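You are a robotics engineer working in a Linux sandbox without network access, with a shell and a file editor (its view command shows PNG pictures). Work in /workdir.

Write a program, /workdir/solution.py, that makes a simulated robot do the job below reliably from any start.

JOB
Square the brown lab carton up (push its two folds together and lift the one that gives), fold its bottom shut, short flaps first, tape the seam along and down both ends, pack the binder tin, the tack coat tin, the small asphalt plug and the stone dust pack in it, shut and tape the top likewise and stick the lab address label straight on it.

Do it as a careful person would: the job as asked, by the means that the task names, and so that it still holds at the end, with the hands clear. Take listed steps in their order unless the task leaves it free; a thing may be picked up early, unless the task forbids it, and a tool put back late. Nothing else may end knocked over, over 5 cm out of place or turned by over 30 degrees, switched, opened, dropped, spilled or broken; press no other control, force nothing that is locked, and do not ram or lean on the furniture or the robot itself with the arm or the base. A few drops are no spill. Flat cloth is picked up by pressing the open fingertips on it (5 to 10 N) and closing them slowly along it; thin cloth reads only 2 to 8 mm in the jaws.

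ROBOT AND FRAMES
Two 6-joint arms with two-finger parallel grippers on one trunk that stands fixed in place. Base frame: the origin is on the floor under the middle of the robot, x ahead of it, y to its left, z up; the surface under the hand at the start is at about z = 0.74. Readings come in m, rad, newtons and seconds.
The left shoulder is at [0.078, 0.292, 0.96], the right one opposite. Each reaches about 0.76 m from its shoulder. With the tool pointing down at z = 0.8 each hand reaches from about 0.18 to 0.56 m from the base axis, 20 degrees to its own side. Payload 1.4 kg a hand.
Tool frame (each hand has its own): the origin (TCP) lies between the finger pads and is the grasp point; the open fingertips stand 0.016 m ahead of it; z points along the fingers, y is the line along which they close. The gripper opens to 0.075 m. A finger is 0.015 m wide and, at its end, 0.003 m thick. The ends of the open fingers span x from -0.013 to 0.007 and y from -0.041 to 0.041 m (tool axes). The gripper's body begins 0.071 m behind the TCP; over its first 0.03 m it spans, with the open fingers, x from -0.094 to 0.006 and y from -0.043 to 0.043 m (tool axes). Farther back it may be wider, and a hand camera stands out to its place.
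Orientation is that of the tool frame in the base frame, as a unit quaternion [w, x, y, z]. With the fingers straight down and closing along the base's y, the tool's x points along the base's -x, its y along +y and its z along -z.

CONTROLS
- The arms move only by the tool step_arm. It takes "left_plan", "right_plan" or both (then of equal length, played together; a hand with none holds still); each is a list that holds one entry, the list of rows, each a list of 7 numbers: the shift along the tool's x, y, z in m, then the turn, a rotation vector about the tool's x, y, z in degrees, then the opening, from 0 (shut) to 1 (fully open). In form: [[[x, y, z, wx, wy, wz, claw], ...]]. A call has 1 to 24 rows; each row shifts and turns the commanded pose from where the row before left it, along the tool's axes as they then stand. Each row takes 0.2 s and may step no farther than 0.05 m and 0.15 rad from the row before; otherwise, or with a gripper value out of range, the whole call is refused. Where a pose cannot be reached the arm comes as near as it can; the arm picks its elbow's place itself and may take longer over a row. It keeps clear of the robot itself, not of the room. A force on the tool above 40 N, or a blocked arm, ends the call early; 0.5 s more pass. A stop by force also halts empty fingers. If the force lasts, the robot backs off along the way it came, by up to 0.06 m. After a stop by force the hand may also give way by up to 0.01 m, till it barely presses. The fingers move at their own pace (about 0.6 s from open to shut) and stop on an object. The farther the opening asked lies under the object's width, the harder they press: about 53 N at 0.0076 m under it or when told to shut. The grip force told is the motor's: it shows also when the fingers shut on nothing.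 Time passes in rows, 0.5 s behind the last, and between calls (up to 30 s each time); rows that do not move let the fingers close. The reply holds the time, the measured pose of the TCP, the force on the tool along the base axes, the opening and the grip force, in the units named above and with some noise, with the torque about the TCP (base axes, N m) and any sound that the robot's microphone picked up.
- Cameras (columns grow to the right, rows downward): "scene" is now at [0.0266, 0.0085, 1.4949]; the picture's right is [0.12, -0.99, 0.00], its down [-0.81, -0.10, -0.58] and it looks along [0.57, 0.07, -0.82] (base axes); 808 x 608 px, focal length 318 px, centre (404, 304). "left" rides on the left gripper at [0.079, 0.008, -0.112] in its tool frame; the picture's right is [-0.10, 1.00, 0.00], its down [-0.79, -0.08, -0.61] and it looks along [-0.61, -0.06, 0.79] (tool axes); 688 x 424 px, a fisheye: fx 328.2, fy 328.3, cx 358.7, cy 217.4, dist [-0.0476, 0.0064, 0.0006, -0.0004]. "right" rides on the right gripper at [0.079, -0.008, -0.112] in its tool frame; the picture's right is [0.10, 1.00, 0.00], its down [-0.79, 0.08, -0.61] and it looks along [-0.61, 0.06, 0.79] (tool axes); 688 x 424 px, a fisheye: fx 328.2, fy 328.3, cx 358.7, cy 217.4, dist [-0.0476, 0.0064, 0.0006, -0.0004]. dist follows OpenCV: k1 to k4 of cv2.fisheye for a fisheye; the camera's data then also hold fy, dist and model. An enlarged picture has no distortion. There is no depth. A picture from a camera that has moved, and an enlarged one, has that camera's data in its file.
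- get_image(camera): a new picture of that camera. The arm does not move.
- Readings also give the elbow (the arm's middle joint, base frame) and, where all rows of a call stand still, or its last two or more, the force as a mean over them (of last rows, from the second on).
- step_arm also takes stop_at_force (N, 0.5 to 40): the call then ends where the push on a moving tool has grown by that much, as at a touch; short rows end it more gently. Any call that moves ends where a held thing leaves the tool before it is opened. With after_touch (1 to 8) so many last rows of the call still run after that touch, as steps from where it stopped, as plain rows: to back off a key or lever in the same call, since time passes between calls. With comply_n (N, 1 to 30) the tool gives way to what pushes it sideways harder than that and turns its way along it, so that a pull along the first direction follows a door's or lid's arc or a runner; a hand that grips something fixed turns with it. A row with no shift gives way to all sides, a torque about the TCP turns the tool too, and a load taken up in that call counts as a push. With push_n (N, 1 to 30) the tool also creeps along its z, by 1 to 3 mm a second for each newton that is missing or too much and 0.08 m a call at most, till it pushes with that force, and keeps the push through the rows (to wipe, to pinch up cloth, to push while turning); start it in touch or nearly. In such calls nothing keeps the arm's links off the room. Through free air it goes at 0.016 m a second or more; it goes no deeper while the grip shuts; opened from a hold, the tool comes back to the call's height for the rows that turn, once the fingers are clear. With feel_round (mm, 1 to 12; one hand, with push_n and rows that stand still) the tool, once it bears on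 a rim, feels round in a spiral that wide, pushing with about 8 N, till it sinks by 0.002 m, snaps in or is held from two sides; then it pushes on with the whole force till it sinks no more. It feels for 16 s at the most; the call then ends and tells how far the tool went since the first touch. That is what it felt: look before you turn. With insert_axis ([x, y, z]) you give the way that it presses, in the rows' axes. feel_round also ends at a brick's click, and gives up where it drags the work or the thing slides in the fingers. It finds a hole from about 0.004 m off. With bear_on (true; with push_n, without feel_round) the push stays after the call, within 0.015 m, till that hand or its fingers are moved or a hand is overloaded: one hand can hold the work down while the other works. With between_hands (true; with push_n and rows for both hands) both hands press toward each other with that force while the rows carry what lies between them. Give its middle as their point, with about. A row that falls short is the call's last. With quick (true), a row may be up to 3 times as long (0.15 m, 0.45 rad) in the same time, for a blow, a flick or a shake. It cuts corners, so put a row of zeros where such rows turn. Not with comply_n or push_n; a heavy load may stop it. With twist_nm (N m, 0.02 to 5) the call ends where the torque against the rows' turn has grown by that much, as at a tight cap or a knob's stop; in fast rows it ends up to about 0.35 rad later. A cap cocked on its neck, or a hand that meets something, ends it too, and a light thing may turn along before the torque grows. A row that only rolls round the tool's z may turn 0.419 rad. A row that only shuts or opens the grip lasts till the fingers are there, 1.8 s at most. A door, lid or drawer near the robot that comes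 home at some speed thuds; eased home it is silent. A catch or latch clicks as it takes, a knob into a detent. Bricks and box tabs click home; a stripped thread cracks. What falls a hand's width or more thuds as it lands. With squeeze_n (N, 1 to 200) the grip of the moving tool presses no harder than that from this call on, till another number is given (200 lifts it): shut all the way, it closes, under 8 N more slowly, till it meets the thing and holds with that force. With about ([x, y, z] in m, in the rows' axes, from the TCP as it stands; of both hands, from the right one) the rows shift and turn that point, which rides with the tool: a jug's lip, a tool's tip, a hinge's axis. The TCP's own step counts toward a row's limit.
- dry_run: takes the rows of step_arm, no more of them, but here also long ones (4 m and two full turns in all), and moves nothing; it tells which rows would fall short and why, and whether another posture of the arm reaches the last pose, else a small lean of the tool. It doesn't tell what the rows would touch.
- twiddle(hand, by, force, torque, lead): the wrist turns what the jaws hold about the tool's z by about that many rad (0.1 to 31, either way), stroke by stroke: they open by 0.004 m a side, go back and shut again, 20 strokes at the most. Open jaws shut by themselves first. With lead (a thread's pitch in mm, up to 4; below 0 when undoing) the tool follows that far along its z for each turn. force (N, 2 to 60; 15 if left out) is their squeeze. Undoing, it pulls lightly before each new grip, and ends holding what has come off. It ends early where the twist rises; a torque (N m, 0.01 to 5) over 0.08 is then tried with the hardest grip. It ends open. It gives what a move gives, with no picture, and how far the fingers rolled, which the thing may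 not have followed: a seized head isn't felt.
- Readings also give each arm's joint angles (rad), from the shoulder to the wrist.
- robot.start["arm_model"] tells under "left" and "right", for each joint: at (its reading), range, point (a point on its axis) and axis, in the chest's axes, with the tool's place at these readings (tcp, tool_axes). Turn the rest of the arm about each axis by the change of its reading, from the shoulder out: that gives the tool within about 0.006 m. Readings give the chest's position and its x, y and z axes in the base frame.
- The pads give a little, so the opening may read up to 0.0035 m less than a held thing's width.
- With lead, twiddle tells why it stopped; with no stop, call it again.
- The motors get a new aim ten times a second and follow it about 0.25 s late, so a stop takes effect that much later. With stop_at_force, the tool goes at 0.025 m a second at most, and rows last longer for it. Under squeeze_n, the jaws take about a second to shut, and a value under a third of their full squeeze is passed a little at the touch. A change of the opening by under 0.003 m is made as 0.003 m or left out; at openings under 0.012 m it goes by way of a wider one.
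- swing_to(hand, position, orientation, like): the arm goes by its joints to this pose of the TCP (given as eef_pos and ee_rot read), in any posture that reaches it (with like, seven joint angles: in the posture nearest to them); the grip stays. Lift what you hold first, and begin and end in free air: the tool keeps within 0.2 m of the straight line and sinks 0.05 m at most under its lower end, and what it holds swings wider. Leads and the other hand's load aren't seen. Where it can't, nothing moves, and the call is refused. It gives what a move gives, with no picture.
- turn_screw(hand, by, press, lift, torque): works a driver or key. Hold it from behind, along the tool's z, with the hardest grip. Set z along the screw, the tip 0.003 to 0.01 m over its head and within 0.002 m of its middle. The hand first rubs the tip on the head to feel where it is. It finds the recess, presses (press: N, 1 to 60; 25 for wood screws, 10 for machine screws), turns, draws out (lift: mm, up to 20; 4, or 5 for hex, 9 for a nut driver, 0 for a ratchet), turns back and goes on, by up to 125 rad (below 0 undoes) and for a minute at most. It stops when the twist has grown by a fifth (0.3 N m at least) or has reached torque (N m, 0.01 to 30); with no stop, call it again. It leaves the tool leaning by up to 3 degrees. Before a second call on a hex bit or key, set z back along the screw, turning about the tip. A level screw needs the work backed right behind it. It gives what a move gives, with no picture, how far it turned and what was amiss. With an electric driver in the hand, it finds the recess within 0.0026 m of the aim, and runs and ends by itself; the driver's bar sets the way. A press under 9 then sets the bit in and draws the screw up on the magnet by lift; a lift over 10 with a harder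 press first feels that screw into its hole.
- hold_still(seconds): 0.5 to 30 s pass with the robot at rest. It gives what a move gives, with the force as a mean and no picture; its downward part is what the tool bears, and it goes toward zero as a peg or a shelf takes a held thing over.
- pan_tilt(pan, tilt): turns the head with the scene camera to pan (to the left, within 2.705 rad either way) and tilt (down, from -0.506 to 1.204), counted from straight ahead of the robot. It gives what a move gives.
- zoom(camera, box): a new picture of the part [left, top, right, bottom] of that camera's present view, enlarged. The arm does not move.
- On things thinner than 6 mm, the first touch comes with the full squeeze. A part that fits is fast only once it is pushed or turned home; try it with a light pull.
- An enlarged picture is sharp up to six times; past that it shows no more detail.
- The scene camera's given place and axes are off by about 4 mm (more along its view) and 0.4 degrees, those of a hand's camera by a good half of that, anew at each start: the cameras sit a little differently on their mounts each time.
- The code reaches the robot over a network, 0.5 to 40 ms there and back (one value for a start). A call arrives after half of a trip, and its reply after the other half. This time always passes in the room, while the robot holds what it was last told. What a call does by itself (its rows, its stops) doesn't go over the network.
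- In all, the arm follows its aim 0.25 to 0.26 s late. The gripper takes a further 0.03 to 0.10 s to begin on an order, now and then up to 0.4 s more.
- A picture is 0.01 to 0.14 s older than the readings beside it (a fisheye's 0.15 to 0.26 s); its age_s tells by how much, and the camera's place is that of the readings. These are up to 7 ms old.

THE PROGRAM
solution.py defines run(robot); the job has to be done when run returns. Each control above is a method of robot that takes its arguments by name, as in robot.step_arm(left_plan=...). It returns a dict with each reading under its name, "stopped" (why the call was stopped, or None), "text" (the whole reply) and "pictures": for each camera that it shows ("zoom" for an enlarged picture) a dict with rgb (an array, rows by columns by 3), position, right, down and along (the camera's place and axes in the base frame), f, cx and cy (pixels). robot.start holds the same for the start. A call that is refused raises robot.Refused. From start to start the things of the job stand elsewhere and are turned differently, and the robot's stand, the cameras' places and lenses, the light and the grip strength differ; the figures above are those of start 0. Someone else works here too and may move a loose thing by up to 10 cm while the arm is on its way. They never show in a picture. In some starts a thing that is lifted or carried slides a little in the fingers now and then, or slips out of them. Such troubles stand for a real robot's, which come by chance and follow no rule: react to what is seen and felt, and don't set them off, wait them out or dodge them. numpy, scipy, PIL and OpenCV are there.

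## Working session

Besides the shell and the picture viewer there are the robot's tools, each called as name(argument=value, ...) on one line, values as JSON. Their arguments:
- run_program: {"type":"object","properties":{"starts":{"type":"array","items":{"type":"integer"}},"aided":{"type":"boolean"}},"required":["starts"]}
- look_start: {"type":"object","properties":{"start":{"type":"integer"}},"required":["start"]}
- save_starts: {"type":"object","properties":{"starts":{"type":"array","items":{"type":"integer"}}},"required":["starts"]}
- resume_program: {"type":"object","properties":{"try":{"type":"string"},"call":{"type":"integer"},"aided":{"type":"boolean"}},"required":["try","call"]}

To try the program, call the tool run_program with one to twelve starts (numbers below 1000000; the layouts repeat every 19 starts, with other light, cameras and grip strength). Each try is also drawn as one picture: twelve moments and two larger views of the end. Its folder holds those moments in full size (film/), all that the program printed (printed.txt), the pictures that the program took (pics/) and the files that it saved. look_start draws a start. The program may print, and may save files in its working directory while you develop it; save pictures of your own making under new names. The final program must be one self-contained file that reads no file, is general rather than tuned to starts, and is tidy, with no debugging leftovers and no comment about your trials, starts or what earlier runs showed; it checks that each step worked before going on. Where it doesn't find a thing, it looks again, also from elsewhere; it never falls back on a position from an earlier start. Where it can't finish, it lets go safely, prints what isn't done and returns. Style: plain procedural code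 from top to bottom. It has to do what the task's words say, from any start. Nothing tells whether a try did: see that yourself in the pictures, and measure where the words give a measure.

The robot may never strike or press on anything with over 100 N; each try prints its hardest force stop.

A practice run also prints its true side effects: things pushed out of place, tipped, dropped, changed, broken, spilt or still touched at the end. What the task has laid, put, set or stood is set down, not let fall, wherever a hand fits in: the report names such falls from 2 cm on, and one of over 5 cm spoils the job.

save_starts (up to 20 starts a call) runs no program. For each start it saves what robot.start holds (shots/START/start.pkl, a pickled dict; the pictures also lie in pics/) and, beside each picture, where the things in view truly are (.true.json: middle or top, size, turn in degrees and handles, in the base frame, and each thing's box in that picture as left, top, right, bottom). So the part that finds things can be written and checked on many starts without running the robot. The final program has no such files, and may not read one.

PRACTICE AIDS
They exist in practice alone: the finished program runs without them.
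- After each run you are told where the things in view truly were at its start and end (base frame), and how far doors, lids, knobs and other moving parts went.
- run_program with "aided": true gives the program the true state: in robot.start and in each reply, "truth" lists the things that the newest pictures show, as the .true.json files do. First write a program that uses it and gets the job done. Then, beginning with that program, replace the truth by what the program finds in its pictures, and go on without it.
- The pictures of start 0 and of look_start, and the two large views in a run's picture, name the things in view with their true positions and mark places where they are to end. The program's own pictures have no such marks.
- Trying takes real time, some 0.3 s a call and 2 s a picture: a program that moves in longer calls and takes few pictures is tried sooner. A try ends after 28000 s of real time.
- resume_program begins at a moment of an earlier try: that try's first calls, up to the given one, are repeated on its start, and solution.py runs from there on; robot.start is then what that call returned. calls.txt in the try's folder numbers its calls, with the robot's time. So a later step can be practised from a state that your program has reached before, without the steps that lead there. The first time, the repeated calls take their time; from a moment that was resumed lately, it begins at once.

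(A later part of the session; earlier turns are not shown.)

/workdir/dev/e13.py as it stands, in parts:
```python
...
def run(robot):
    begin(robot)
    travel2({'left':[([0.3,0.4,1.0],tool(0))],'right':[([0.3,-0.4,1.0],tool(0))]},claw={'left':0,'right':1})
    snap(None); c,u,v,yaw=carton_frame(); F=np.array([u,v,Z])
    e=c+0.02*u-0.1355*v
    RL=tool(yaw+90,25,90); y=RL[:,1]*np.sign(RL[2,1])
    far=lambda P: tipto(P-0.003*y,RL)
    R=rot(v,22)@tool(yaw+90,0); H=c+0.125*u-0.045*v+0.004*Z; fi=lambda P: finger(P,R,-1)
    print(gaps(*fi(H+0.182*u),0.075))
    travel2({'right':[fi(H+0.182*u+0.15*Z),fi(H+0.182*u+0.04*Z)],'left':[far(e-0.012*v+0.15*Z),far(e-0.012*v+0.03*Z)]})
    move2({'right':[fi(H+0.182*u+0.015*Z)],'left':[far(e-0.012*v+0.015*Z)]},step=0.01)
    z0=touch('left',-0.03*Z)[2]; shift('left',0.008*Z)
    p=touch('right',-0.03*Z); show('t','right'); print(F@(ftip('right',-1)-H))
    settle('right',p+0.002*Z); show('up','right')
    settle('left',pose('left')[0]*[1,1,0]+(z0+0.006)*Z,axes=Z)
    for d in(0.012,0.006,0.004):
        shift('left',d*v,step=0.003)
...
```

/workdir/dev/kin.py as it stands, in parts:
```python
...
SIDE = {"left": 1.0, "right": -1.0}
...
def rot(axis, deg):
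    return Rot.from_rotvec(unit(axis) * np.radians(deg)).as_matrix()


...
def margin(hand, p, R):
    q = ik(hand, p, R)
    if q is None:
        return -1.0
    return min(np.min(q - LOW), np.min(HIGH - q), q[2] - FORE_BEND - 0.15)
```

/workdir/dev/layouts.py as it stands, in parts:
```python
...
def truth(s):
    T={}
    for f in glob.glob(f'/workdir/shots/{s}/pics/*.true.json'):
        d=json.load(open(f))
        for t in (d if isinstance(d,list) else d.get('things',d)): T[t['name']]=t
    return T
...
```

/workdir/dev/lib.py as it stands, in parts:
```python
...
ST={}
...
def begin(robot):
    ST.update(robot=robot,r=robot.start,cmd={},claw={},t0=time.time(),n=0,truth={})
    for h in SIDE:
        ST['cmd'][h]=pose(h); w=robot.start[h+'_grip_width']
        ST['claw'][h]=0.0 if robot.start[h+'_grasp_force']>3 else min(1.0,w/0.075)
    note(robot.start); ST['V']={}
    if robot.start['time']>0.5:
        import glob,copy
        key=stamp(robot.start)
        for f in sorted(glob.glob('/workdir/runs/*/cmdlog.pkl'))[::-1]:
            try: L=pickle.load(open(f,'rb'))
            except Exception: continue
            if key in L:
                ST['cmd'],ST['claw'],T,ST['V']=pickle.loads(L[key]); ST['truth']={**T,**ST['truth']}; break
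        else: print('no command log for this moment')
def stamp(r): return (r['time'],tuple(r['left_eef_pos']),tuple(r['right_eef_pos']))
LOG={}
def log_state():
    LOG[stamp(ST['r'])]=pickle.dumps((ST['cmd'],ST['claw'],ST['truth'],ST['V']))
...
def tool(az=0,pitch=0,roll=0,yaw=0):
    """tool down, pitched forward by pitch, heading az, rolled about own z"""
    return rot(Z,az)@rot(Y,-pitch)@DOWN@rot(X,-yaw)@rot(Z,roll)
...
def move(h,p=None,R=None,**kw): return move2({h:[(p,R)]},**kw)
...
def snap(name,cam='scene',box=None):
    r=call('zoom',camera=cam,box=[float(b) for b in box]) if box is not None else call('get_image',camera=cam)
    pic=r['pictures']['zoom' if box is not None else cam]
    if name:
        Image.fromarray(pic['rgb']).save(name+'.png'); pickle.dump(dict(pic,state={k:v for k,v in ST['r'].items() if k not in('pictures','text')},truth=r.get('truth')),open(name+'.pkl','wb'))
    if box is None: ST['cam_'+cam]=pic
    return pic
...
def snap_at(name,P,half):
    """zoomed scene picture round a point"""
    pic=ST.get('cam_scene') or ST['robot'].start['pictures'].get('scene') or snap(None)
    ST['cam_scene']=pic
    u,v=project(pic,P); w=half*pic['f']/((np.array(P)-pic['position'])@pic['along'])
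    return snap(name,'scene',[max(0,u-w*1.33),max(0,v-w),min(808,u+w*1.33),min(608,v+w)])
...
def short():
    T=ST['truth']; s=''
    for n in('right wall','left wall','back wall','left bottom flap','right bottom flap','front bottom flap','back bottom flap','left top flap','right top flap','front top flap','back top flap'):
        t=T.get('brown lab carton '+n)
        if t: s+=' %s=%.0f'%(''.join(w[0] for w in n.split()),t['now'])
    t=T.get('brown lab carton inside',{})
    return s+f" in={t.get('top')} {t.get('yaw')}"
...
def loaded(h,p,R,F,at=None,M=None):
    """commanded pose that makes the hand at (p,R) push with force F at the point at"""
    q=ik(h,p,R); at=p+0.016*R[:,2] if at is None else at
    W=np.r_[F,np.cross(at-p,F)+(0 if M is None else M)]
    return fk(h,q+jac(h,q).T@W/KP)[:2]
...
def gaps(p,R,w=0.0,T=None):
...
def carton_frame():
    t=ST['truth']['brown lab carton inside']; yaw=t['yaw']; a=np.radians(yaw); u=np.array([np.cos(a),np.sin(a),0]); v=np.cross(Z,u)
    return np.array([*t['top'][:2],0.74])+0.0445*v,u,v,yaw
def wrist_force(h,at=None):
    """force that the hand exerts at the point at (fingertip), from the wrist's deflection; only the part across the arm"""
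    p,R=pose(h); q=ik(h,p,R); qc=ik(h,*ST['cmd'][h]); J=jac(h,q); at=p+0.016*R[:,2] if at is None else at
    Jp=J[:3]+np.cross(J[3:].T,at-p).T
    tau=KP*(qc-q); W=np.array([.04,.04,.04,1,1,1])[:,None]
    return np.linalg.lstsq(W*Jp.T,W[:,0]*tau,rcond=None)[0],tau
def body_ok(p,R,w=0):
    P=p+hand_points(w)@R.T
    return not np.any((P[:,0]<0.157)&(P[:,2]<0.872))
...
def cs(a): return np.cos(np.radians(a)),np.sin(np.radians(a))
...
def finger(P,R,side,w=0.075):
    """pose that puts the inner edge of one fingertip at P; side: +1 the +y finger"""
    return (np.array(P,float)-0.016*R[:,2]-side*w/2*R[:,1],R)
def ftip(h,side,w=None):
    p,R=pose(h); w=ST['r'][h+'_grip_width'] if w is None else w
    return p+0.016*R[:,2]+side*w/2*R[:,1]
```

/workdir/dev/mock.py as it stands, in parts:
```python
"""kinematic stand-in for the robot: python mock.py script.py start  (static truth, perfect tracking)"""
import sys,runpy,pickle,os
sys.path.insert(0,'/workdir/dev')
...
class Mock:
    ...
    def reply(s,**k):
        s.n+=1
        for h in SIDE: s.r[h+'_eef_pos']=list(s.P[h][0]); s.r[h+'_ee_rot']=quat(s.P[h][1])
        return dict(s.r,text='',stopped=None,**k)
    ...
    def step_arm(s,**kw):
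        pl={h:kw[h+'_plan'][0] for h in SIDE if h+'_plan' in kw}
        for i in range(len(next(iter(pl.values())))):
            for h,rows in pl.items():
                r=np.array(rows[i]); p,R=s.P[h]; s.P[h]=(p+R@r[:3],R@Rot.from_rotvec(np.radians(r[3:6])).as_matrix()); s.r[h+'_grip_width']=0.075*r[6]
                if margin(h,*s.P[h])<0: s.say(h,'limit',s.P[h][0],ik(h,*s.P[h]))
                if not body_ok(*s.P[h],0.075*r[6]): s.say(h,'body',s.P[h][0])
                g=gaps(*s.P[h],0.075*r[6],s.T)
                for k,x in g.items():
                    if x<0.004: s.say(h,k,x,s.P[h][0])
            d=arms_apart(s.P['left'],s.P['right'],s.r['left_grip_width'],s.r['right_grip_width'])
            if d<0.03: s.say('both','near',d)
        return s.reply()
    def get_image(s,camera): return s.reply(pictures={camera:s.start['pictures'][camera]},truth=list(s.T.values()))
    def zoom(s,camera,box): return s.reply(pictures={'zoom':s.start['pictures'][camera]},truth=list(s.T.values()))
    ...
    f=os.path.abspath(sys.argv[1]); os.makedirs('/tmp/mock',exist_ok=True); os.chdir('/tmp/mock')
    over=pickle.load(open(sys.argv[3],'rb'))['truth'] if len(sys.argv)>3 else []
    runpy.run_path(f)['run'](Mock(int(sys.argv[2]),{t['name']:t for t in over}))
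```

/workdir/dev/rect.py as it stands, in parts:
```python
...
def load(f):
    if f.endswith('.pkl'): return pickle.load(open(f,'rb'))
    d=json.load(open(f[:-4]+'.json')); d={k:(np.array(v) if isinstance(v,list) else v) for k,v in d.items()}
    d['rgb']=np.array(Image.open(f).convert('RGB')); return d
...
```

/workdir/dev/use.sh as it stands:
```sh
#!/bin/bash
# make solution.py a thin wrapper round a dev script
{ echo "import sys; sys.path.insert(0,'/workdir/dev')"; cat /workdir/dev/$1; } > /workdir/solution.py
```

run_program(starts=[9], aided=true)

```text
start 9: the program ran to its end; ended at 46 s after 47 calls; force stops 0; side effects: lc carton front bottom is still touched; picture: runs/034_start9/film.png
truly, at the start (base frame, m): binder tin middle [0.692, 0.063, 0.758], turned -178.0 degrees; brown lab carton inside top [0.415, 0.135, 0.828], turned -90.0 degrees; tack coat tin middle [0.658, -0.103, 0.758], turned 163.0 degrees; small asphalt plug middle [0.718, -0.337, 0.759], turned -10.0 degrees; stone dust pack middle [0.635, 0.306, 0.757], turned -151.0 degrees; lab address label middle [0.455, 0.38, 0.815], turned -90.0 degrees; brown lab carton back bottom flap middle [0.366, -0.035, 0.752], turned to 0.0 degrees (shut 90.0, open 0.0); brown lab carton back wall middle [0.46, -0.035, 0.752], turned to 178.0 degrees (shut 90.0, open 0.0); brown lab carton left bottom flap middle [0.37, 0.175, 0.749], turned to 0.0 degrees (shut 90.0, open 0.0); brown lab carton front bottom flap middle [0.366, 0.135, 0.742], turned to 0.0 degrees (shut 90.0, open 0.0); brown lab carton left wall middle [0.46, 0.175, 0.749], turned to 2.0 degrees (shut 90.0, open 0.0); label feeder middle [0.481, 0.38, 0.777], turned -90.0 degrees; brown lab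 carton back top flap middle [0.554, -0.035, 0.752], turned to 0.0 degrees (shut 90.0, open 0.0); red tape gun middle [0.466, -0.271, 0.769], turned 10.0 degrees; brown lab carton left top flap middle [0.55, 0.175, 0.749], turned to 0.0 degrees (shut 90.0, open 0.0); brown lab carton front top flap middle [0.554, 0.135, 0.742], turned to 0.0 degrees (shut 90.0, open 0.0)
truly, at the end (base frame, m): brown lab carton middle [0.462, 0.135, 0.742], turned -91.0 degrees; binder tin middle [0.692, 0.063, 0.758], turned -178.0 degrees; brown lab carton inside top [0.418, 0.135, 0.829], turned -91.0 degrees; tack coat tin middle [0.658, -0.103, 0.758], turned 163.0 degrees; small asphalt plug middle [0.718, -0.337, 0.759], turned -10.0 degrees; stone dust pack middle [0.635, 0.306, 0.757], turned -151.0 degrees; lab address label middle [0.455, 0.38, 0.815], turned -90.0 degrees; brown lab carton front bottom flap middle [0.369, 0.136, 0.742], turned to -0.1 degrees (shut 90.0, open 0.0); brown lab carton left bottom flap middle [0.373, 0.176, 0.749], turned to 0.2 degrees (shut 90.0, open 0.0); brown lab carton right wall middle [0.46, -0.075, 0.745], turned to 2.0 degrees (shut 90.0, open 0.0); brown lab carton right bottom flap middle [0.371, -0.074, 0.745], turned to -0.0 degrees (shut 90.0, open 0.0); brown lab carton back wall middle [0.461, -0.035, 0.752], turned to 178.0 degrees (shut 90.0, open 0.0); brown lab carton back bottom flap middle [0.367, -0.034, 0.752], turned to 0.0 degrees (shut 90.0, open 0.0); red tape gun middle [0.466, -0.272, 0.769], turned 9.0 degrees; brown lab carton left wall middle [0.463, 0.175, 0.749], turned to 2.0 degrees (shut 90.0, open 0.0); brown lab carton back top flap middle [0.555, -0.036, 0.752], turned to 0.0 degrees (shut 90.0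, open 0.0)
truly, parts that move: brown lab carton back bottom flap turns from 90 (shut) to 0 (open) degrees: 0 at the start, 0 to 0 on the way, 0 at the end; brown lab carton back wall turns from 90 (shut) to 0 (open) degrees: 178 at the start, 178 to 178 on the way, 178 at the end; brown lab carton left bottom flap turns from 90 (shut) to 0 (open) degrees: 0 at the start, 0 to 0.2 on the way, 0.2 at the end; brown lab carton front bottom flap turns from 90 (shut) to 0 (open) degrees: 0 at the start, -0.1 to 0 on the way, -0.1 at the end; brown lab carton left wall turns from 90 (shut) to 0 (open) degrees: 2 at the start, 2 to 2 on the way, 2 at the end; brown lab carton back top flap turns from 90 (shut) to 0 (open) degrees: 0 at the start, 0 to 0 on the way, 0 at the end; brown lab carton left top flap turns from 90 (shut) to 0 (open) degrees: 0 at the start, 0 to 0 on the way, 0 at the end; brown lab carton front top flap turns from 90 (shut) to 0 (open) degrees: 0 at the start, 0 to 0 on the way, 0 at the end
{'feeder': 0.42, 'label': 0.442, 'gun': -0.008, 'items': 0.135}
[7] t t=14.4 rt=29 | r p=[ 0.4157 -0.1401  0.7826] e=[0. 0. 0.] er=[0. 0. 0.] F=[6.8, 1.8, -2.2] w=0.0751 stopped in row 12 (right hand): the force on the tool changed by as much as was asked; the commanded pose now lies on the row's line, as far along as the tool got
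[0.1788 0.0014 0.0096]
[12] up t=18.1 rt=36 | r p=[ 0.4167 -0.1399  0.785 ] e=[ 0.1 -1.2 -2.6] er=[-0.   0.1 -0.1] F=[1.2, 0.6, -0.7] w=0.0751 
pin [ -0.6   0.7 -15.7] [-0.0006 -0.0009  0.0028]  lw=2 bw=178 lbf=0 fbf=-0 bbf=0 ltf=0 ftf=0 btf=0 in=[0.418, 0.135, 0.829] -91.0
[ 0.3 -0.1  1.2] [0.1758 0.002  0.0119]
[ 0.2 -0.1  1.2] [0.1705 0.0005 0.0119]
[ 0.1 -0.1  0.6] [0.1658 0.001  0.0128]
[ 0.1 -0.2  0.3] [0.161  0.001  0.0131]
 lw=2 bw=178 lbf=0 rbf=-0 fbf=-0 bbf=0 ltf=0 ftf=0 btf=0 in=[0.418, 0.135, 0.829] -91.0
0 [-0.2 -0.2  0.7] [-1.0, -0.8, -0.6] [0.1397 0.0026 0.0174]  lw=2 bw=178 lbf=0 rbf=-0 fbf=-0 bbf=0 ltf=0 ftf=0 btf=0 in=[0.418, 0.135, 0.829] -91.0
3 [-0.  -0.3  1.9] [-0.1, 0.2, -0.5] [0.1387 0.0028 0.0257]  lw=2 bw=178 lbf=0 rbf=-0 fbf=-0 bbf=0 ltf=0 ftf=0 btf=0 in=[0.418, 0.135, 0.829] -91.0
6 [ 0.5 -0.3  2.5] [-0.7, 0.4, -1.0] [0.1379 0.0026 0.0338]  lw=2 bw=178 lbf=0 rbf=-0 fbf=-0 bbf=0 ltf=0 ftf=0 btf=0 in=[0.418, 0.135, 0.829] -91.0
10 [ 0.4 -0.3  2.3] [0.5, -0.6, -0.7] [0.1361 0.003  0.0461]  lw=2 bw=178 lbf=0 rbf=-0 fbf=-0 bbf=0 ltf=0 ftf=0 btf=0 in=[0.418, 0.135, 0.829] -91.0
15 [ 0.3 -0.2  2. ] [0.2, -0.6, -1.7] [0.1325 0.0032 0.0614]  lw=2 bw=178 lbf=0 rbf=-0 fbf=-0 bbf=0 ltf=0 ftf=0 btf=0 in=[0.418, 0.135, 0.829] -91.0
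20 [ 0.5 -0.2  2.3] [0.0, 0.3, -1.0] [0.1271 0.0016 0.0755]  lw=2 bw=178 lbf=0 rbf=-0 fbf=-0 bbf=0 ltf=0 ftf=0 btf=0 in=[0.418, 0.135, 0.829] -91.0
30 [ 0.6 -0.1  2. ] [0.1, -0.3, -0.9] [0.1131 0.0014 0.1037]  lw=2 bw=178 lbf=0 rbf=-0 fbf=-0 bbf=0 ltf=0 ftf=0 btf=0 in=[0.418, 0.135, 0.829] -91.0
40 [ 0.9 -0.1  2. ] [-2.5, -0.3, -1.4] [0.0947 0.0017 0.1286]  lw=2 bw=178 lbf=0 rbf=-0 fbf=-0 bbf=0 ltf=0 ftf=0 btf=0 in=[0.418, 0.135, 0.829] -91.0
30  lw=2 bw=178 lbf=0 rbf=-0 fbf=-0 bbf=0 ltf=0 ftf=0 btf=0 in=[0.418, 0.135, 0.829] -91.0
20  lw=2 bw=178 lbf=0 rbf=-0 fbf=-0 bbf=0 ltf=0 ftf=0 btf=0 in=[0.418, 0.135, 0.829] -91.0
10  lw=2 bw=178 lbf=0 rbf=-0 fbf=-0 bbf=0 ltf=0 ftf=0 btf=0 in=[0.418, 0.135, 0.829] -91.0
 lw=2 bw=178 lbf=0 rbf=-0 fbf=-0 bbf=0 ltf=0 ftf=0 btf=0 in=[0.418, 0.135, 0.829] -91.0
```

```bash
cd /workdir; cat > /tmp/t.py <<'E'
import sys; sys.path.insert(0,'/workdir/dev')
from lib import *
from layouts import truth
for s in range(19):
    T=truth(s); ST['truth']=T; c,u,v,yaw=carton_frame()
    e=c+0.02*u-0.1355*v; o=[]
    d=max(0,0.25-e[0]); c2=c+d*v/v[0]
    for vv,pi,le in((-0.05,25,20),(-0.08,15,20),(-0.08,25,20),(-0.11,15,20),(-0.11,25,20)):
        R=rot(v,le)@tool(yaw+90,pi); p=finger(c2+0.31*u+vv*v,R,-1)
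        g=gaps(*p,0.075,T); o.append('%6.3f%s%s'%(g.get('gun',9),' ' if body_ok(*p,0.075) else 'B',' ' if margin('right',*p)>0 else 'L'))
    g=T.get('red tape gun',{}).get('centre',[0,0,0])
    print(s,'yaw',yaw,'c',c[:2].round(2),'drag %.2f'%d,*o,'gun u,v',np.round([(g-c)@u,(g-c)@v],2))
E
python3 /tmp/t.py; python3 dev/layouts.py
```

```text
0 yaw -85.0 c [0.45 0.13] drag 0.00  0.017    0.014    0.028    0.028    0.029   gun u,v [0.38 0.02]
1 yaw -90.0 c [0.41 0.08] drag 0.00  0.015    0.011    0.025    0.030    0.047B  gun u,v [0.41 0.01]
2 yaw -90.0 c [0.31 0.18] drag 0.08 -0.010   -0.008   -0.006B  -0.001B   0.006B  gun u,v [0.41 0.01]
3 yaw -87.0 c [0.31 0.06] drag 0.07 -0.009   -0.009   -0.007   -0.006B  -0.001B  gun u,v [ 0.41 -0.01]
4 yaw -90.0 c [0.41 0.08] drag 0.00  9.000    9.000    9.000    9.000    9.000B  gun u,v [ 0.08 -0.41]
5 yaw -90.0 c [0.31 0.08] drag 0.08 -0.010   -0.008   -0.006B  -0.001B   0.006B  gun u,v [0.41 0.01]
6 yaw -63.0 c [0.47 0.14] drag 0.00 -0.029   -0.036   -0.040   -0.037   -0.037   gun u,v [ 0.34 -0.14]
7 yaw -74.0 c [0.36 0.02] drag 0.02 -0.014   -0.010   -0.005    0.000    0.011   gun u,v [ 0.39 -0.04]
8 yaw -68.0 c [0.31 0.02] drag 0.06  9.000    9.000    9.000    9.000    9.000   gun u,v [-0.1  -0.29]
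9 yaw -90.0 c [0.46 0.14] drag 0.00  0.015    0.011    0.025    0.030    0.047   gun u,v [0.41 0.01]
10 yaw -90.0 c [0.33 0.21] drag 0.06  0.008    0.008    0.013B   0.012B   0.021B  gun u,v [ 0.43 -0.01]
11 yaw -111.0 c [0.42 0.19] drag 0.00  0.077B   0.084B   0.091B   0.099B   0.106B  gun u,v [0.37 0.13]
12 yaw -84.0 c [0.28 0.16] drag 0.10 -0.002   -0.004   -0.003   -0.003   -0.001B  gun u,v [ 0.42 -0.01]
13 yaw -78.0 c [0.3  0.16] drag 0.08  9.000    9.000    9.000    9.000    9.000   gun u,v [ 0.09 -0.33]
14 yaw -90.0 c [ 0.32 -0.  ] drag 0.07 -0.010    0.000    0.010B   0.011B   0.023B  gun u,v [0.39 0.04]
15 yaw -97.0 c [0.37 0.13] drag 0.02  9.000B   9.000B   9.000B   9.000B   9.000B  gun u,v [ 0.18 -0.35]
16 yaw -90.0 c [0.41 0.14] drag 0.00  0.015    0.011    0.025    0.030    0.047B  gun u,v [0.41 0.01]
17 yaw -88.0 c [0.32 0.04] drag 0.07  9.000    9.000    9.000    9.000B   9.000B  gun u,v [ 0.03 -0.32]
18 yaw -90.0 c [0.31 0.04] drag 0.08 -0.010   -0.008   -0.006B  -0.001B   0.006B  gun u,v [0.41 0.01]
```

View /tmp/lay.png

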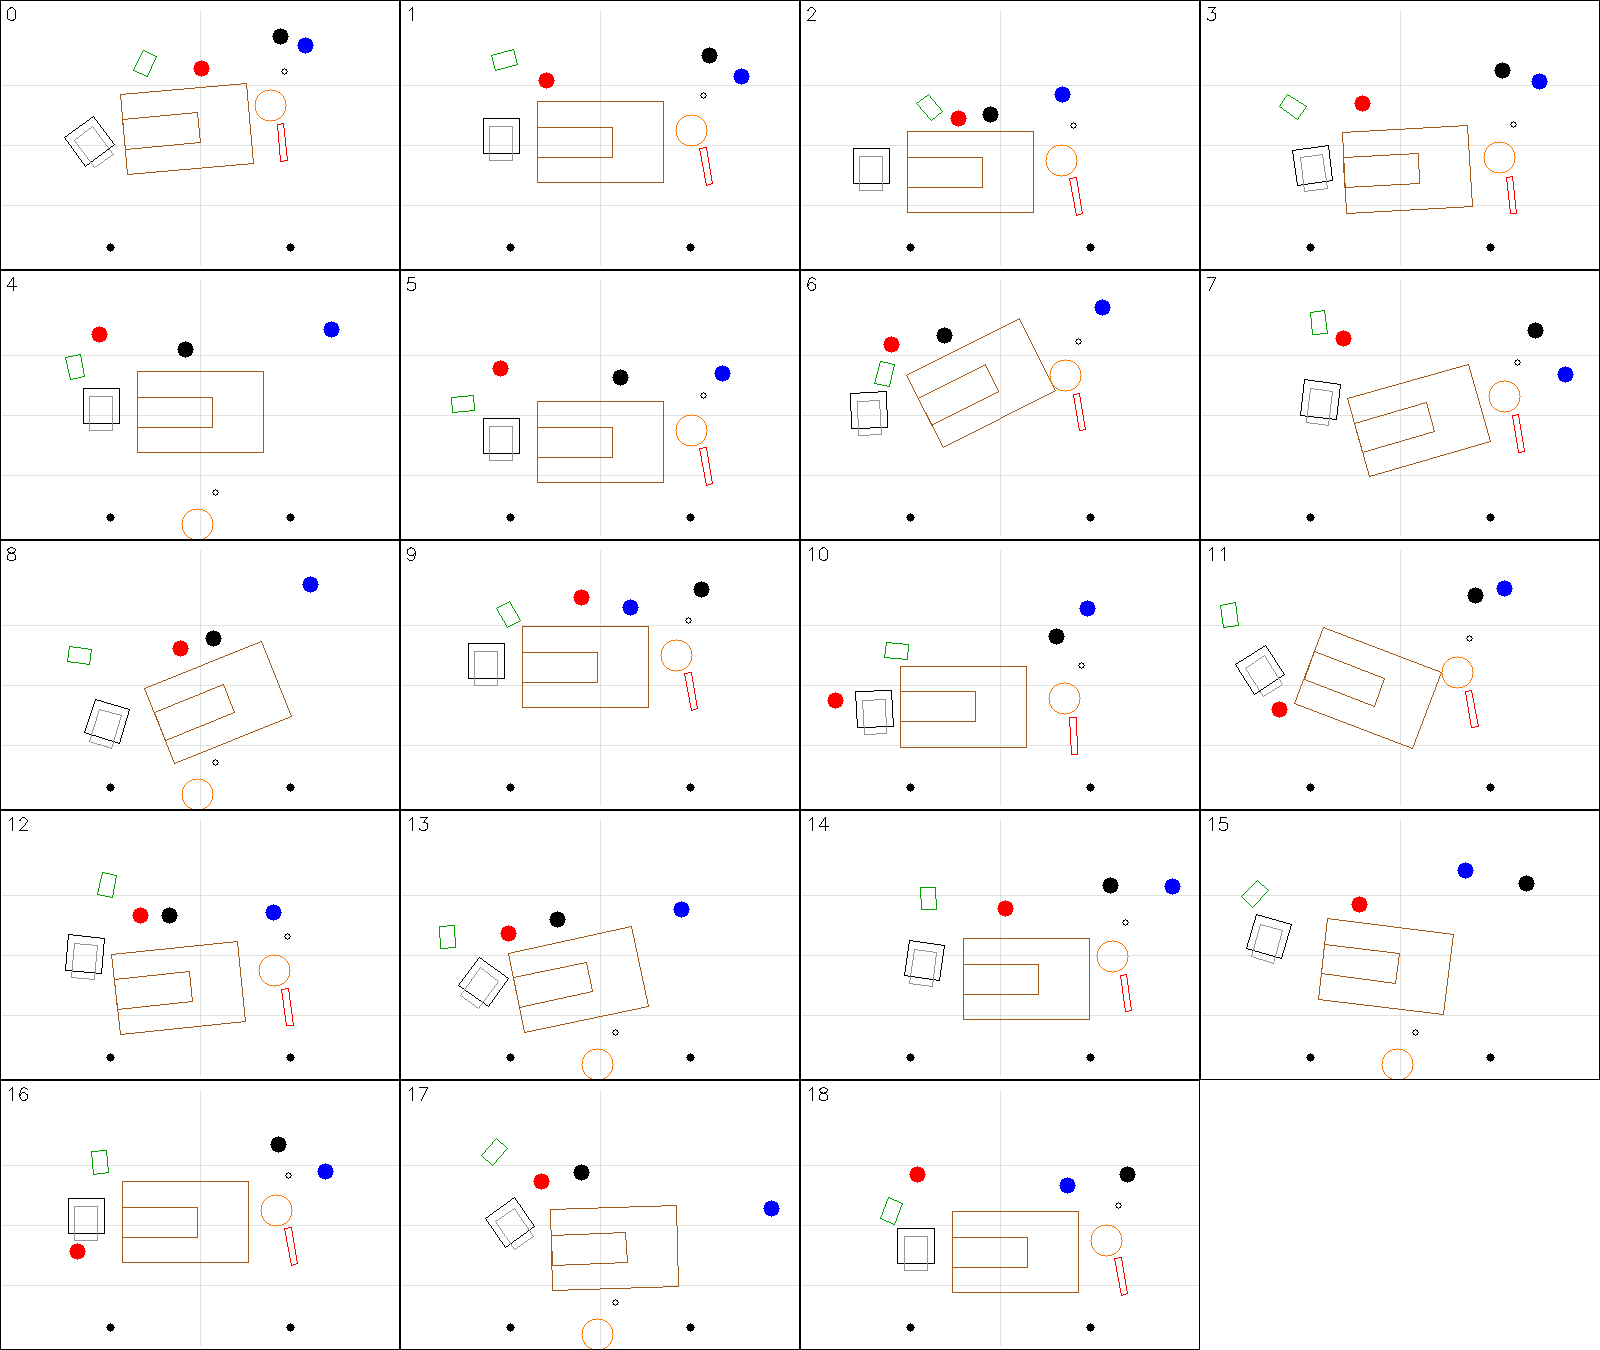

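```bash
cd /workdir; sed -i 's/R=rot(v,22)@tool(yaw+90,0); H=c+0.125\*u-0.045\*v/R=rot(v,22)@tool(yaw+90,22); H=c+0.125*u-0.075*v/; s/H+0.182\*u/H+0.186*u/g' dev/e13.py; python3 - <<'E'
import re
s=open('/workdir/dev/mock.py').read()
s=s.replace("        return s.reply()\n    def get_image","        return dict(s.reply(),stopped='touch' if 'stop_at_force' in kw else None)\n    def get_image")
open('/workdir/dev/mock.py','w').write(s)
E
dev/use.sh e13.py; python3 dev/mock.py dev/e13.py 9 2>&1 | grep "MOCK\|gun\|Error" | head -20
```

```text
{'feeder': 0.425, 'label': 0.445, 'gun': 0.021, 'items': 0.203}
```

run_program(starts=[9], aided=true)

```text
start 9: the program ran to its end; ended at 46 s after 46 calls; force stops 0; side effects: lc carton front bottom is still touched; picture: runs/035_start9/film.png
truly, at the start (base frame, m): binder tin middle [0.692, 0.063, 0.758], turned -178.0 degrees; brown lab carton inside top [0.415, 0.135, 0.828], turned -90.0 degrees; tack coat tin middle [0.658, -0.103, 0.758], turned 163.0 degrees; small asphalt plug middle [0.718, -0.337, 0.759], turned -10.0 degrees; stone dust pack middle [0.635, 0.306, 0.757], turned -151.0 degrees; lab address label middle [0.455, 0.38, 0.815], turned -90.0 degrees; brown lab carton back bottom flap middle [0.366, -0.035, 0.752], turned to 0.0 degrees (shut 90.0, open 0.0); brown lab carton back wall middle [0.46, -0.035, 0.752], turned to 178.0 degrees (shut 90.0, open 0.0); brown lab carton left bottom flap middle [0.37, 0.175, 0.749], turned to 0.0 degrees (shut 90.0, open 0.0); brown lab carton front bottom flap middle [0.366, 0.135, 0.742], turned to 0.0 degrees (shut 90.0, open 0.0); brown lab carton left wall middle [0.46, 0.175, 0.749], turned to 2.0 degrees (shut 90.0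, open 0.0); label feeder middle [0.481, 0.38, 0.777], turned -90.0 degrees; brown lab carton back top flap middle [0.554, -0.035, 0.752], turned to 0.0 degrees (shut 90.0, open 0.0); red tape gun middle [0.466, -0.271, 0.769], turned 10.0 degrees; brown lab carton left top flap middle [0.55, 0.175, 0.749], turned to 0.0 degrees (shut 90.0, open 0.0); brown lab carton front top flap middle [0.554, 0.135, 0.742], turned to 0.0 degrees (shut 90.0, open 0.0)
truly, at the end (base frame, m): brown lab carton middle [0.463, 0.135, 0.742], turned -91.0 degrees; binder tin middle [0.692, 0.063, 0.758], turned -178.0 degrees; brown lab carton inside top [0.418, 0.136, 0.829], turned -91.0 degrees; tack coat tin middle [0.658, -0.103, 0.758], turned 163.0 degrees; small asphalt plug middle [0.718, -0.337, 0.759], turned -10.0 degrees; stone dust pack middle [0.635, 0.306, 0.757], turned -151.0 degrees; lab address label middle [0.455, 0.38, 0.815], turned -90.0 degrees; brown lab carton front bottom flap middle [0.369, 0.136, 0.742], turned to -0.1 degrees (shut 90.0, open 0.0); brown lab carton left bottom flap middle [0.373, 0.176, 0.749], turned to 0.1 degrees (shut 90.0, open 0.0); brown lab carton right bottom flap middle [0.371, -0.074, 0.745], turned to -0.1 degrees (shut 90.0, open 0.0); brown lab carton back bottom flap middle [0.367, -0.034, 0.752], turned to 0.5 degrees (shut 90.0, open 0.0); brown lab carton back wall middle [0.461, -0.035, 0.752], turned to 177.7 degrees (shut 90.0, open 0.0); brown lab carton left wall middle [0.463, 0.175, 0.749], turned to 2.3 degrees (shut 90.0, open 0.0); red tape gun middle [0.466, -0.271, 0.769], turned 10.0 degrees; brown lab carton back top flap middle [0.555, -0.036, 0.752], turned to 0.0 degrees (shut 90.0, open 0.0); brown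 lab carton front top flap middle [0.557, 0.134, 0.742], turned to 0.0 degrees (shut 90.0, open 0.0)
truly, parts that move: brown lab carton back bottom flap turns from 90 (shut) to 0 (open) degrees: 0 at the start, 0 to 0.7 on the way, 0.5 at the end; brown lab carton back wall turns from 90 (shut) to 0 (open) degrees: 178 at the start, 150.8 to 178 on the way, 177.7 at the end; brown lab carton left bottom flap turns from 90 (shut) to 0 (open) degrees: 0 at the start, 0 to 0.1 on the way, 0.1 at the end; brown lab carton front bottom flap turns from 90 (shut) to 0 (open) degrees: 0 at the start, -0.3 to 0 on the way, -0.1 at the end; brown lab carton left wall turns from 90 (shut) to 0 (open) degrees: 2 at the start, 2 to 29.2 on the way, 2.3 at the end; brown lab carton back top flap turns from 90 (shut) to 0 (open) degrees: 0 at the start, 0 to 0 on the way, 0 at the end; brown lab carton left top flap turns from 90 (shut) to 0 (open) degrees: 0 at the start, 0 to 0 on the way, 0 at the end; brown lab carton front top flap turns from 90 (shut) to 0 (open) degrees: 0 at the start, 0 to 0 on the way, 0 at the end
{'feeder': 0.425, 'label': 0.445, 'gun': 0.021, 'items': 0.203}
[7] t t=14.2 rt=26 | r p=[ 0.3801 -0.1465  0.7765] e=[0. 0. 0.] er=[0. 0. 0.] F=[-1.1, 0.1, 0.9] w=0.0751 stopped in row 12 (right hand): the force on the tool changed by as much as was asked; the commanded pose now lies on the row's line, as far along as the tool got
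[0.1859 0.0017 0.0048]
[11] up t=17.2 rt=31 | r p=[ 0.3798 -0.1462  0.7788] e=[-2.6 -0.6 -2.9] er=[-0.1  0.1 -0. ] F=[-0.8, 0.2, -1.1] w=0.0751 
pin [ -0.7   0.8 -16. ] [ 0.0003 -0.0002  0.0031]  lw=2 bw=178 lbf=0 fbf=-0 bbf=0 ltf=0 ftf=0 btf=0 in=[0.418, 0.135, 0.829] -91.0
[ 0.4 -0.6  1.1] [0.1803 0.0034 0.009 ]
[ 0.1 -0.2  0. ] [0.176  0.0022 0.008 ]
[ 0.1  0.  -0.1] [0.1709 0.0022 0.0074]
[ 0.2 -0.1  0.2] [0.1657 0.0018 0.0066]
 lw=2 bw=178 lbf=0 rbf=-0 fbf=-0 bbf=0 ltf=0 ftf=0 btf=0 in=[0.418, 0.135, 0.829] -91.0
0 [-3.  -0.4  0.8] [0.9, -2.2, -0.9] [0.1564 0.0032 0.0091]  lw=2 bw=178 lbf=0 rbf=-0 fbf=-0 bbf=0 ltf=0 ftf=0 btf=0 in=[0.418, 0.135, 0.829] -91.0
3 [-2.2 -1.6  4.6] [-0.8, -3.2, -2.0] [0.1564 0.0035 0.0153]  lw=4 bw=176 lbf=0 rbf=0 fbf=-0 bbf=0 ltf=0 ftf=0 btf=0 in=[0.418, 0.135, 0.829] -91.0
6 [-2.2 -1.3  3.6] [0.2, -3.0, -2.4] [0.1555 0.0036 0.0257]  lw=7 bw=173 lbf=0 rbf=0 fbf=-0 bbf=0 ltf=0 ftf=0 btf=0 in=[0.418, 0.135, 0.829] -91.0
10 [-1.9 -1.4  4.2] [-0.6, -2.4, -2.7] [0.1539 0.0035 0.0373]  lw=11 bw=169 lbf=0 rbf=1 fbf=-0 bbf=0 ltf=0 ftf=0 btf=0 in=[0.418, 0.135, 0.829] -91.0
15 [-2.3 -1.1  3.2] [7.6, -2.4, -5.0] [0.1501 0.0037 0.0531]  lw=17 bw=163 lbf=0 rbf=1 fbf=-0 bbf=0 ltf=0 ftf=0 btf=0 in=[0.418, 0.135, 0.829] -91.0
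20 [-2.  -1.5  3.9] [0.0, -3.1, -4.6] [0.1455 0.0036 0.0667]  lw=22 bw=158 lbf=0 rbf=1 fbf=-0 bbf=-0 ltf=0 ftf=0 btf=0 in=[0.418, 0.135, 0.829] -91.0
30 [-2.7 -1.2  3.7] [-1.7, -4.3, -3.8] [0.1345 0.001  0.0924]  lw=29 bw=151 lbf=0 rbf=1 fbf=-0 bbf=1 ltf=0 ftf=0 btf=0 in=[0.418, 0.136, 0.829] -91.0
40 [-0.3 -0.8  1.4] [-4.0, -1.5, -2.7] [0.0986 0.0075 0.129 ]  lw=2 bw=178 lbf=0 rbf=-0 fbf=-0 bbf=0 ltf=0 ftf=0 btf=0 in=[0.418, 0.136, 0.829] -91.0
30  lw=2 bw=178 lbf=0 rbf=-0 fbf=-0 bbf=0 ltf=0 ftf=0 btf=0 in=[0.418, 0.136, 0.829] -91.0
20  lw=2 bw=178 lbf=0 rbf=-0 fbf=-0 bbf=0 ltf=0 ftf=0 btf=0 in=[0.418, 0.136, 0.829] -91.0
10  lw=2 bw=178 lbf=0 rbf=-0 fbf=-0 bbf=0 ltf=0 ftf=0 btf=0 in=[0.418, 0.136, 0.829] -91.0
 lw=2 bw=178 lbf=0 rbf=-0 fbf=-0 bbf=0 ltf=0 ftf=0 btf=0 in=[0.418, 0.136, 0.829] -91.0
```

```bash
cd /workdir; grep -n "" runs/035_start9/calls.txt | sed -n 18,28p; cat > dev/e14.py <<'E'
from lib import *
def run(robot):
    begin(robot); V=ST['V']; F=V['F']; u,v,_=F; H=V['H']; R0=V['R']
    off=np.array([-0.016,0,0.009])@F   # reading minus truth
    def arc(a,f,g=0):
        k=min(1,a/40); R=rot(v,8*k)@R0
        C=H+off+0.172*(cs(a)[0]*u+cs(a)[1]*Z)+0.07*min(1,max(0,a-25)/60)*v
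        t=-cs(a)[1]*u+cs(a)[0]*Z
        if a<55: T=C+(0.006+0.012*k)*R[:,2]
        else: T=C-0.018*(cs(a)[0]*u+cs(a)[1]*Z)-0.004*t
        return loaded('right',*finger(T,R,-1),-f*u,at=T)
    for a in(5,10,20,30,40,50,60,70,80,90,100,110,120):
        move('right',*arc(a,4),step=0.008); f,tau=wrist_force('right',ftip('right',-1)); snap(None)
        print(a,(F@f).round(1),ST['r']['right_force'],F@(ftip('right',-1)-H),short())
        if a==90: snap_at('b',H,0.3)
    for a in(110,100,90,80,70,60,50,40,30):
        move('right',*arc(a,0),step=0.01); snap(None); f,tau=wrist_force('right',ftip('right',-1)); print(a,(F@f).round(1),short())
E
dev/use.sh e14.py; python3 - <<'E'
s=open('/workdir/dev/mock.py').read()
s=s.replace("""    over=pickle.load(open(sys.argv[3],'rb'))['truth'] if len(sys.argv)>3 else []
    runpy.run_path(f)['run'](Mock(int(sys.argv[2]),{t['name']:t for t in over}))""","""    if sys.argv[2].isdigit(): M=Mock(int(sys.argv[2]))
    else:   # run folder and robot time: the logged state at that moment
        L=pickle.load(open(f'/workdir/runs/{sys.argv[2]}/cmdlog.pkl','rb')); key=[k for k in L if k[0]<=float(sys.argv[3])+0.06][-1]
        cmd,claw,T,V=pickle.loads(L[key]); M=Mock(int(sys.argv[2].split('start')[1])%19,T); M.P=dict(cmd)
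        for h,p in zip(SIDE,key[1:]): M.r[h+'_grip_width']=0.075*claw[h]; M.start[h+'_eef_pos']=list(p)
        M.start['time']=key[0]
    runpy.run_path(f)['run'](M)""")
s=s.replace("import sys,runpy,pickle,os","import sys,runpy,pickle,os")
open('/workdir/dev/mock.py','w').write(s)
E
```

```text
18:18 25.8 s step_arm
19:19 26.5 s step_arm
20:20 27.3 s step_arm
21:21 27.3 s get_image
22:22 29.3 s step_arm
23:23 29.3 s get_image
24:24 30.5 s step_arm
25:25 30.5 s get_image
26:26 31.5 s step_arm
27:27 31.6 s get_image
28:28 32.7 s step_arm
```

```bash
cd /workdir; python3 dev/mock.py dev/e14.py 035_start9 29.3 2>&1 | grep "MOCK\|Error\|log\|line" | head
```

```text
(no output)
```

resume_program(try="035_start9", call=23, aided=true)

```text
start 9: the program crashed; ended at 29 s after 0 calls; force stops 0; side effects: lc carton right bottom is still touched; lc carton front bottom is still touched; picture: runs/036_start9/film.png
truly, at the start (base frame, m): binder tin middle [0.692, 0.063, 0.758], turned -178.0 degrees; brown lab carton inside top [0.415, 0.135, 0.828], turned -90.0 degrees; tack coat tin middle [0.658, -0.103, 0.758], turned 163.0 degrees; small asphalt plug middle [0.718, -0.337, 0.759], turned -10.0 degrees; stone dust pack middle [0.635, 0.306, 0.757], turned -151.0 degrees; lab address label middle [0.455, 0.38, 0.815], turned -90.0 degrees; brown lab carton back bottom flap middle [0.366, -0.035, 0.752], turned to 0.0 degrees (shut 90.0, open 0.0); brown lab carton back wall middle [0.46, -0.035, 0.752], turned to 178.0 degrees (shut 90.0, open 0.0); brown lab carton left bottom flap middle [0.37, 0.175, 0.749], turned to 0.0 degrees (shut 90.0, open 0.0); brown lab carton front bottom flap middle [0.366, 0.135, 0.742], turned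 to 0.0 degrees (shut 90.0, open 0.0); brown lab carton left wall middle [0.46, 0.175, 0.749], turned to 2.0 degrees (shut 90.0, open 0.0); label feeder middle [0.481, 0.38, 0.777], turned -90.0 degrees; brown lab carton back top flap middle [0.554, -0.035, 0.752], turned to 0.0 degrees (shut 90.0, open 0.0); red tape gun middle [0.466, -0.271, 0.769], turned 10.0 degrees; brown lab carton left top flap middle [0.55, 0.175, 0.749], turned to 0.0 degrees (shut 90.0, open 0.0); brown lab carton front top flap middle [0.554, 0.135, 0.742], turned to 0.0 degrees (shut 90.0, open 0.0)
truly, at the end (base frame, m): binder tin middle [0.692, 0.063, 0.758], turned -178.0 degrees; brown lab carton inside top [0.418, 0.135, 0.829], turned -91.0 degrees; tack coat tin middle [0.658, -0.103, 0.758], turned 163.0 degrees; small asphalt plug middle [0.718, -0.337, 0.759], turned -10.0 degrees; stone dust pack middle [0.635, 0.306, 0.757], turned -151.0 degrees; lab address label middle [0.455, 0.38, 0.815], turned -90.0 degrees; brown lab carton front bottom flap middle [0.369, 0.136, 0.742], turned to -0.1 degrees (shut 90.0, open 0.0); brown lab carton right bottom flap middle [0.371, -0.074, 0.745], turned to -0.0 degrees (shut 90.0, open 0.0); brown lab carton left bottom flap middle [0.373, 0.176, 0.749], turned to 0.1 degrees (shut 90.0, open 0.0); brown lab carton back bottom flap middle [0.367, -0.034, 0.752], turned to 0.0 degrees (shut 90.0, open 0.0); brown lab carton back wall middle [0.461, -0.035, 0.752], turned to 178.0 degrees (shut 90.0, open 0.0); brown lab carton left wall middle [0.463, 0.175, 0.749], turned to 2.0 degrees (shut 90.0, open 0.0); red tape gun middle [0.466, -0.271, 0.769], turned 10.0 degrees; brown lab carton back top flap middle [0.555, -0.036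, 0.752], turned to 0.0 degrees (shut 90.0, open 0.0); brown lab carton front top flap middle [0.556, 0.134, 0.742], turned to 0.0 degrees (shut 90.0, open 0.0); brown lab carton left top flap middle [0.553, 0.174, 0.749], turned to 0.0 degrees (shut 90.0, open 0.0)
truly, parts that move: brown lab carton back bottom flap turns from 90 (shut) to 0 (open) degrees: 0 at the start, 0 to 0 on the way, 0 at the end; brown lab carton back wall turns from 90 (shut) to 0 (open) degrees: 178 at the start, 178 to 178 on the way, 178 at the end; brown lab carton left bottom flap turns from 90 (shut) to 0 (open) degrees: 0 at the start, 0 to 0.1 on the way, 0.1 at the end; brown lab carton front bottom flap turns from 90 (shut) to 0 (open) degrees: 0 at the start, -0.1 to 0 on the way, -0.1 at the end; brown lab carton left wall turns from 90 (shut) to 0 (open) degrees: 2 at the start, 2 to 2 on the way, 2 at the end; brown lab carton back top flap turns from 90 (shut) to 0 (open) degrees: 0 at the start, 0 to 0 on the way, 0 at the end; brown lab carton left top flap turns from 90 (shut) to 0 (open) degrees: 0 at the start, 0 to 0 on the way, 0 at the end; brown lab carton front top flap turns from 90 (shut) to 0 (open) degrees: 0 at the start, 0 to 0 on the way, 0 at the end
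no command log for this moment
Traceback (most recent call last):
  File "solution.py", line 4, in run
    begin(robot); V=ST['V']; F=V['F']; u,v,_=F; H=V['H']; R0=V['R']
                               ~^^^^^
KeyError: 'F'
```

```bash
cd /workdir; python3 - <<'E'
import pickle
L=pickle.load(open('runs/035_start9/cmdlog.pkl','rb'))
for k in L:
    if 27<k[0]<31: print(k)
s=open('dev/lib.py').read()
old=s[s.index("        import glob,copy"):s.index("def stamp(r)")]
new='''        import glob
        key=np.hstack(stamp(robot.start)); best=(1e9,None)
        for f in sorted(glob.glob('/workdir/runs/*/cmdlog.pkl'))[::-1][:60]:
            try: L=pickle.load(open(f,'rb'))
            except Exception: continue
            for k in L:
                d=np.abs((np.hstack(k)-key)*[0.002,1,1,1,1,1,1]).max()
                if d<best[0]-1e-9: best=(d,L[k],f)
        if best[0]>0.003: print('no command log for this moment',key,best[0])
        else: ST['cmd'],ST['claw'],T,ST['V']=pickle.loads(best[1]); ST['truth']={**T,**ST['truth']}
'''
s=s.replace(old,new); open('dev/lib.py','w').write(s)
E
```

```text
(27.3, (0.3174, 0.115, 0.7577), (0.3802, -0.1264, 0.7783))
(29.3, (0.3174, 0.1151, 0.7577), (0.381, -0.1182, 0.7818))
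(30.5, (0.3174, 0.1151, 0.7577), (0.3814, -0.1181, 0.788))
```

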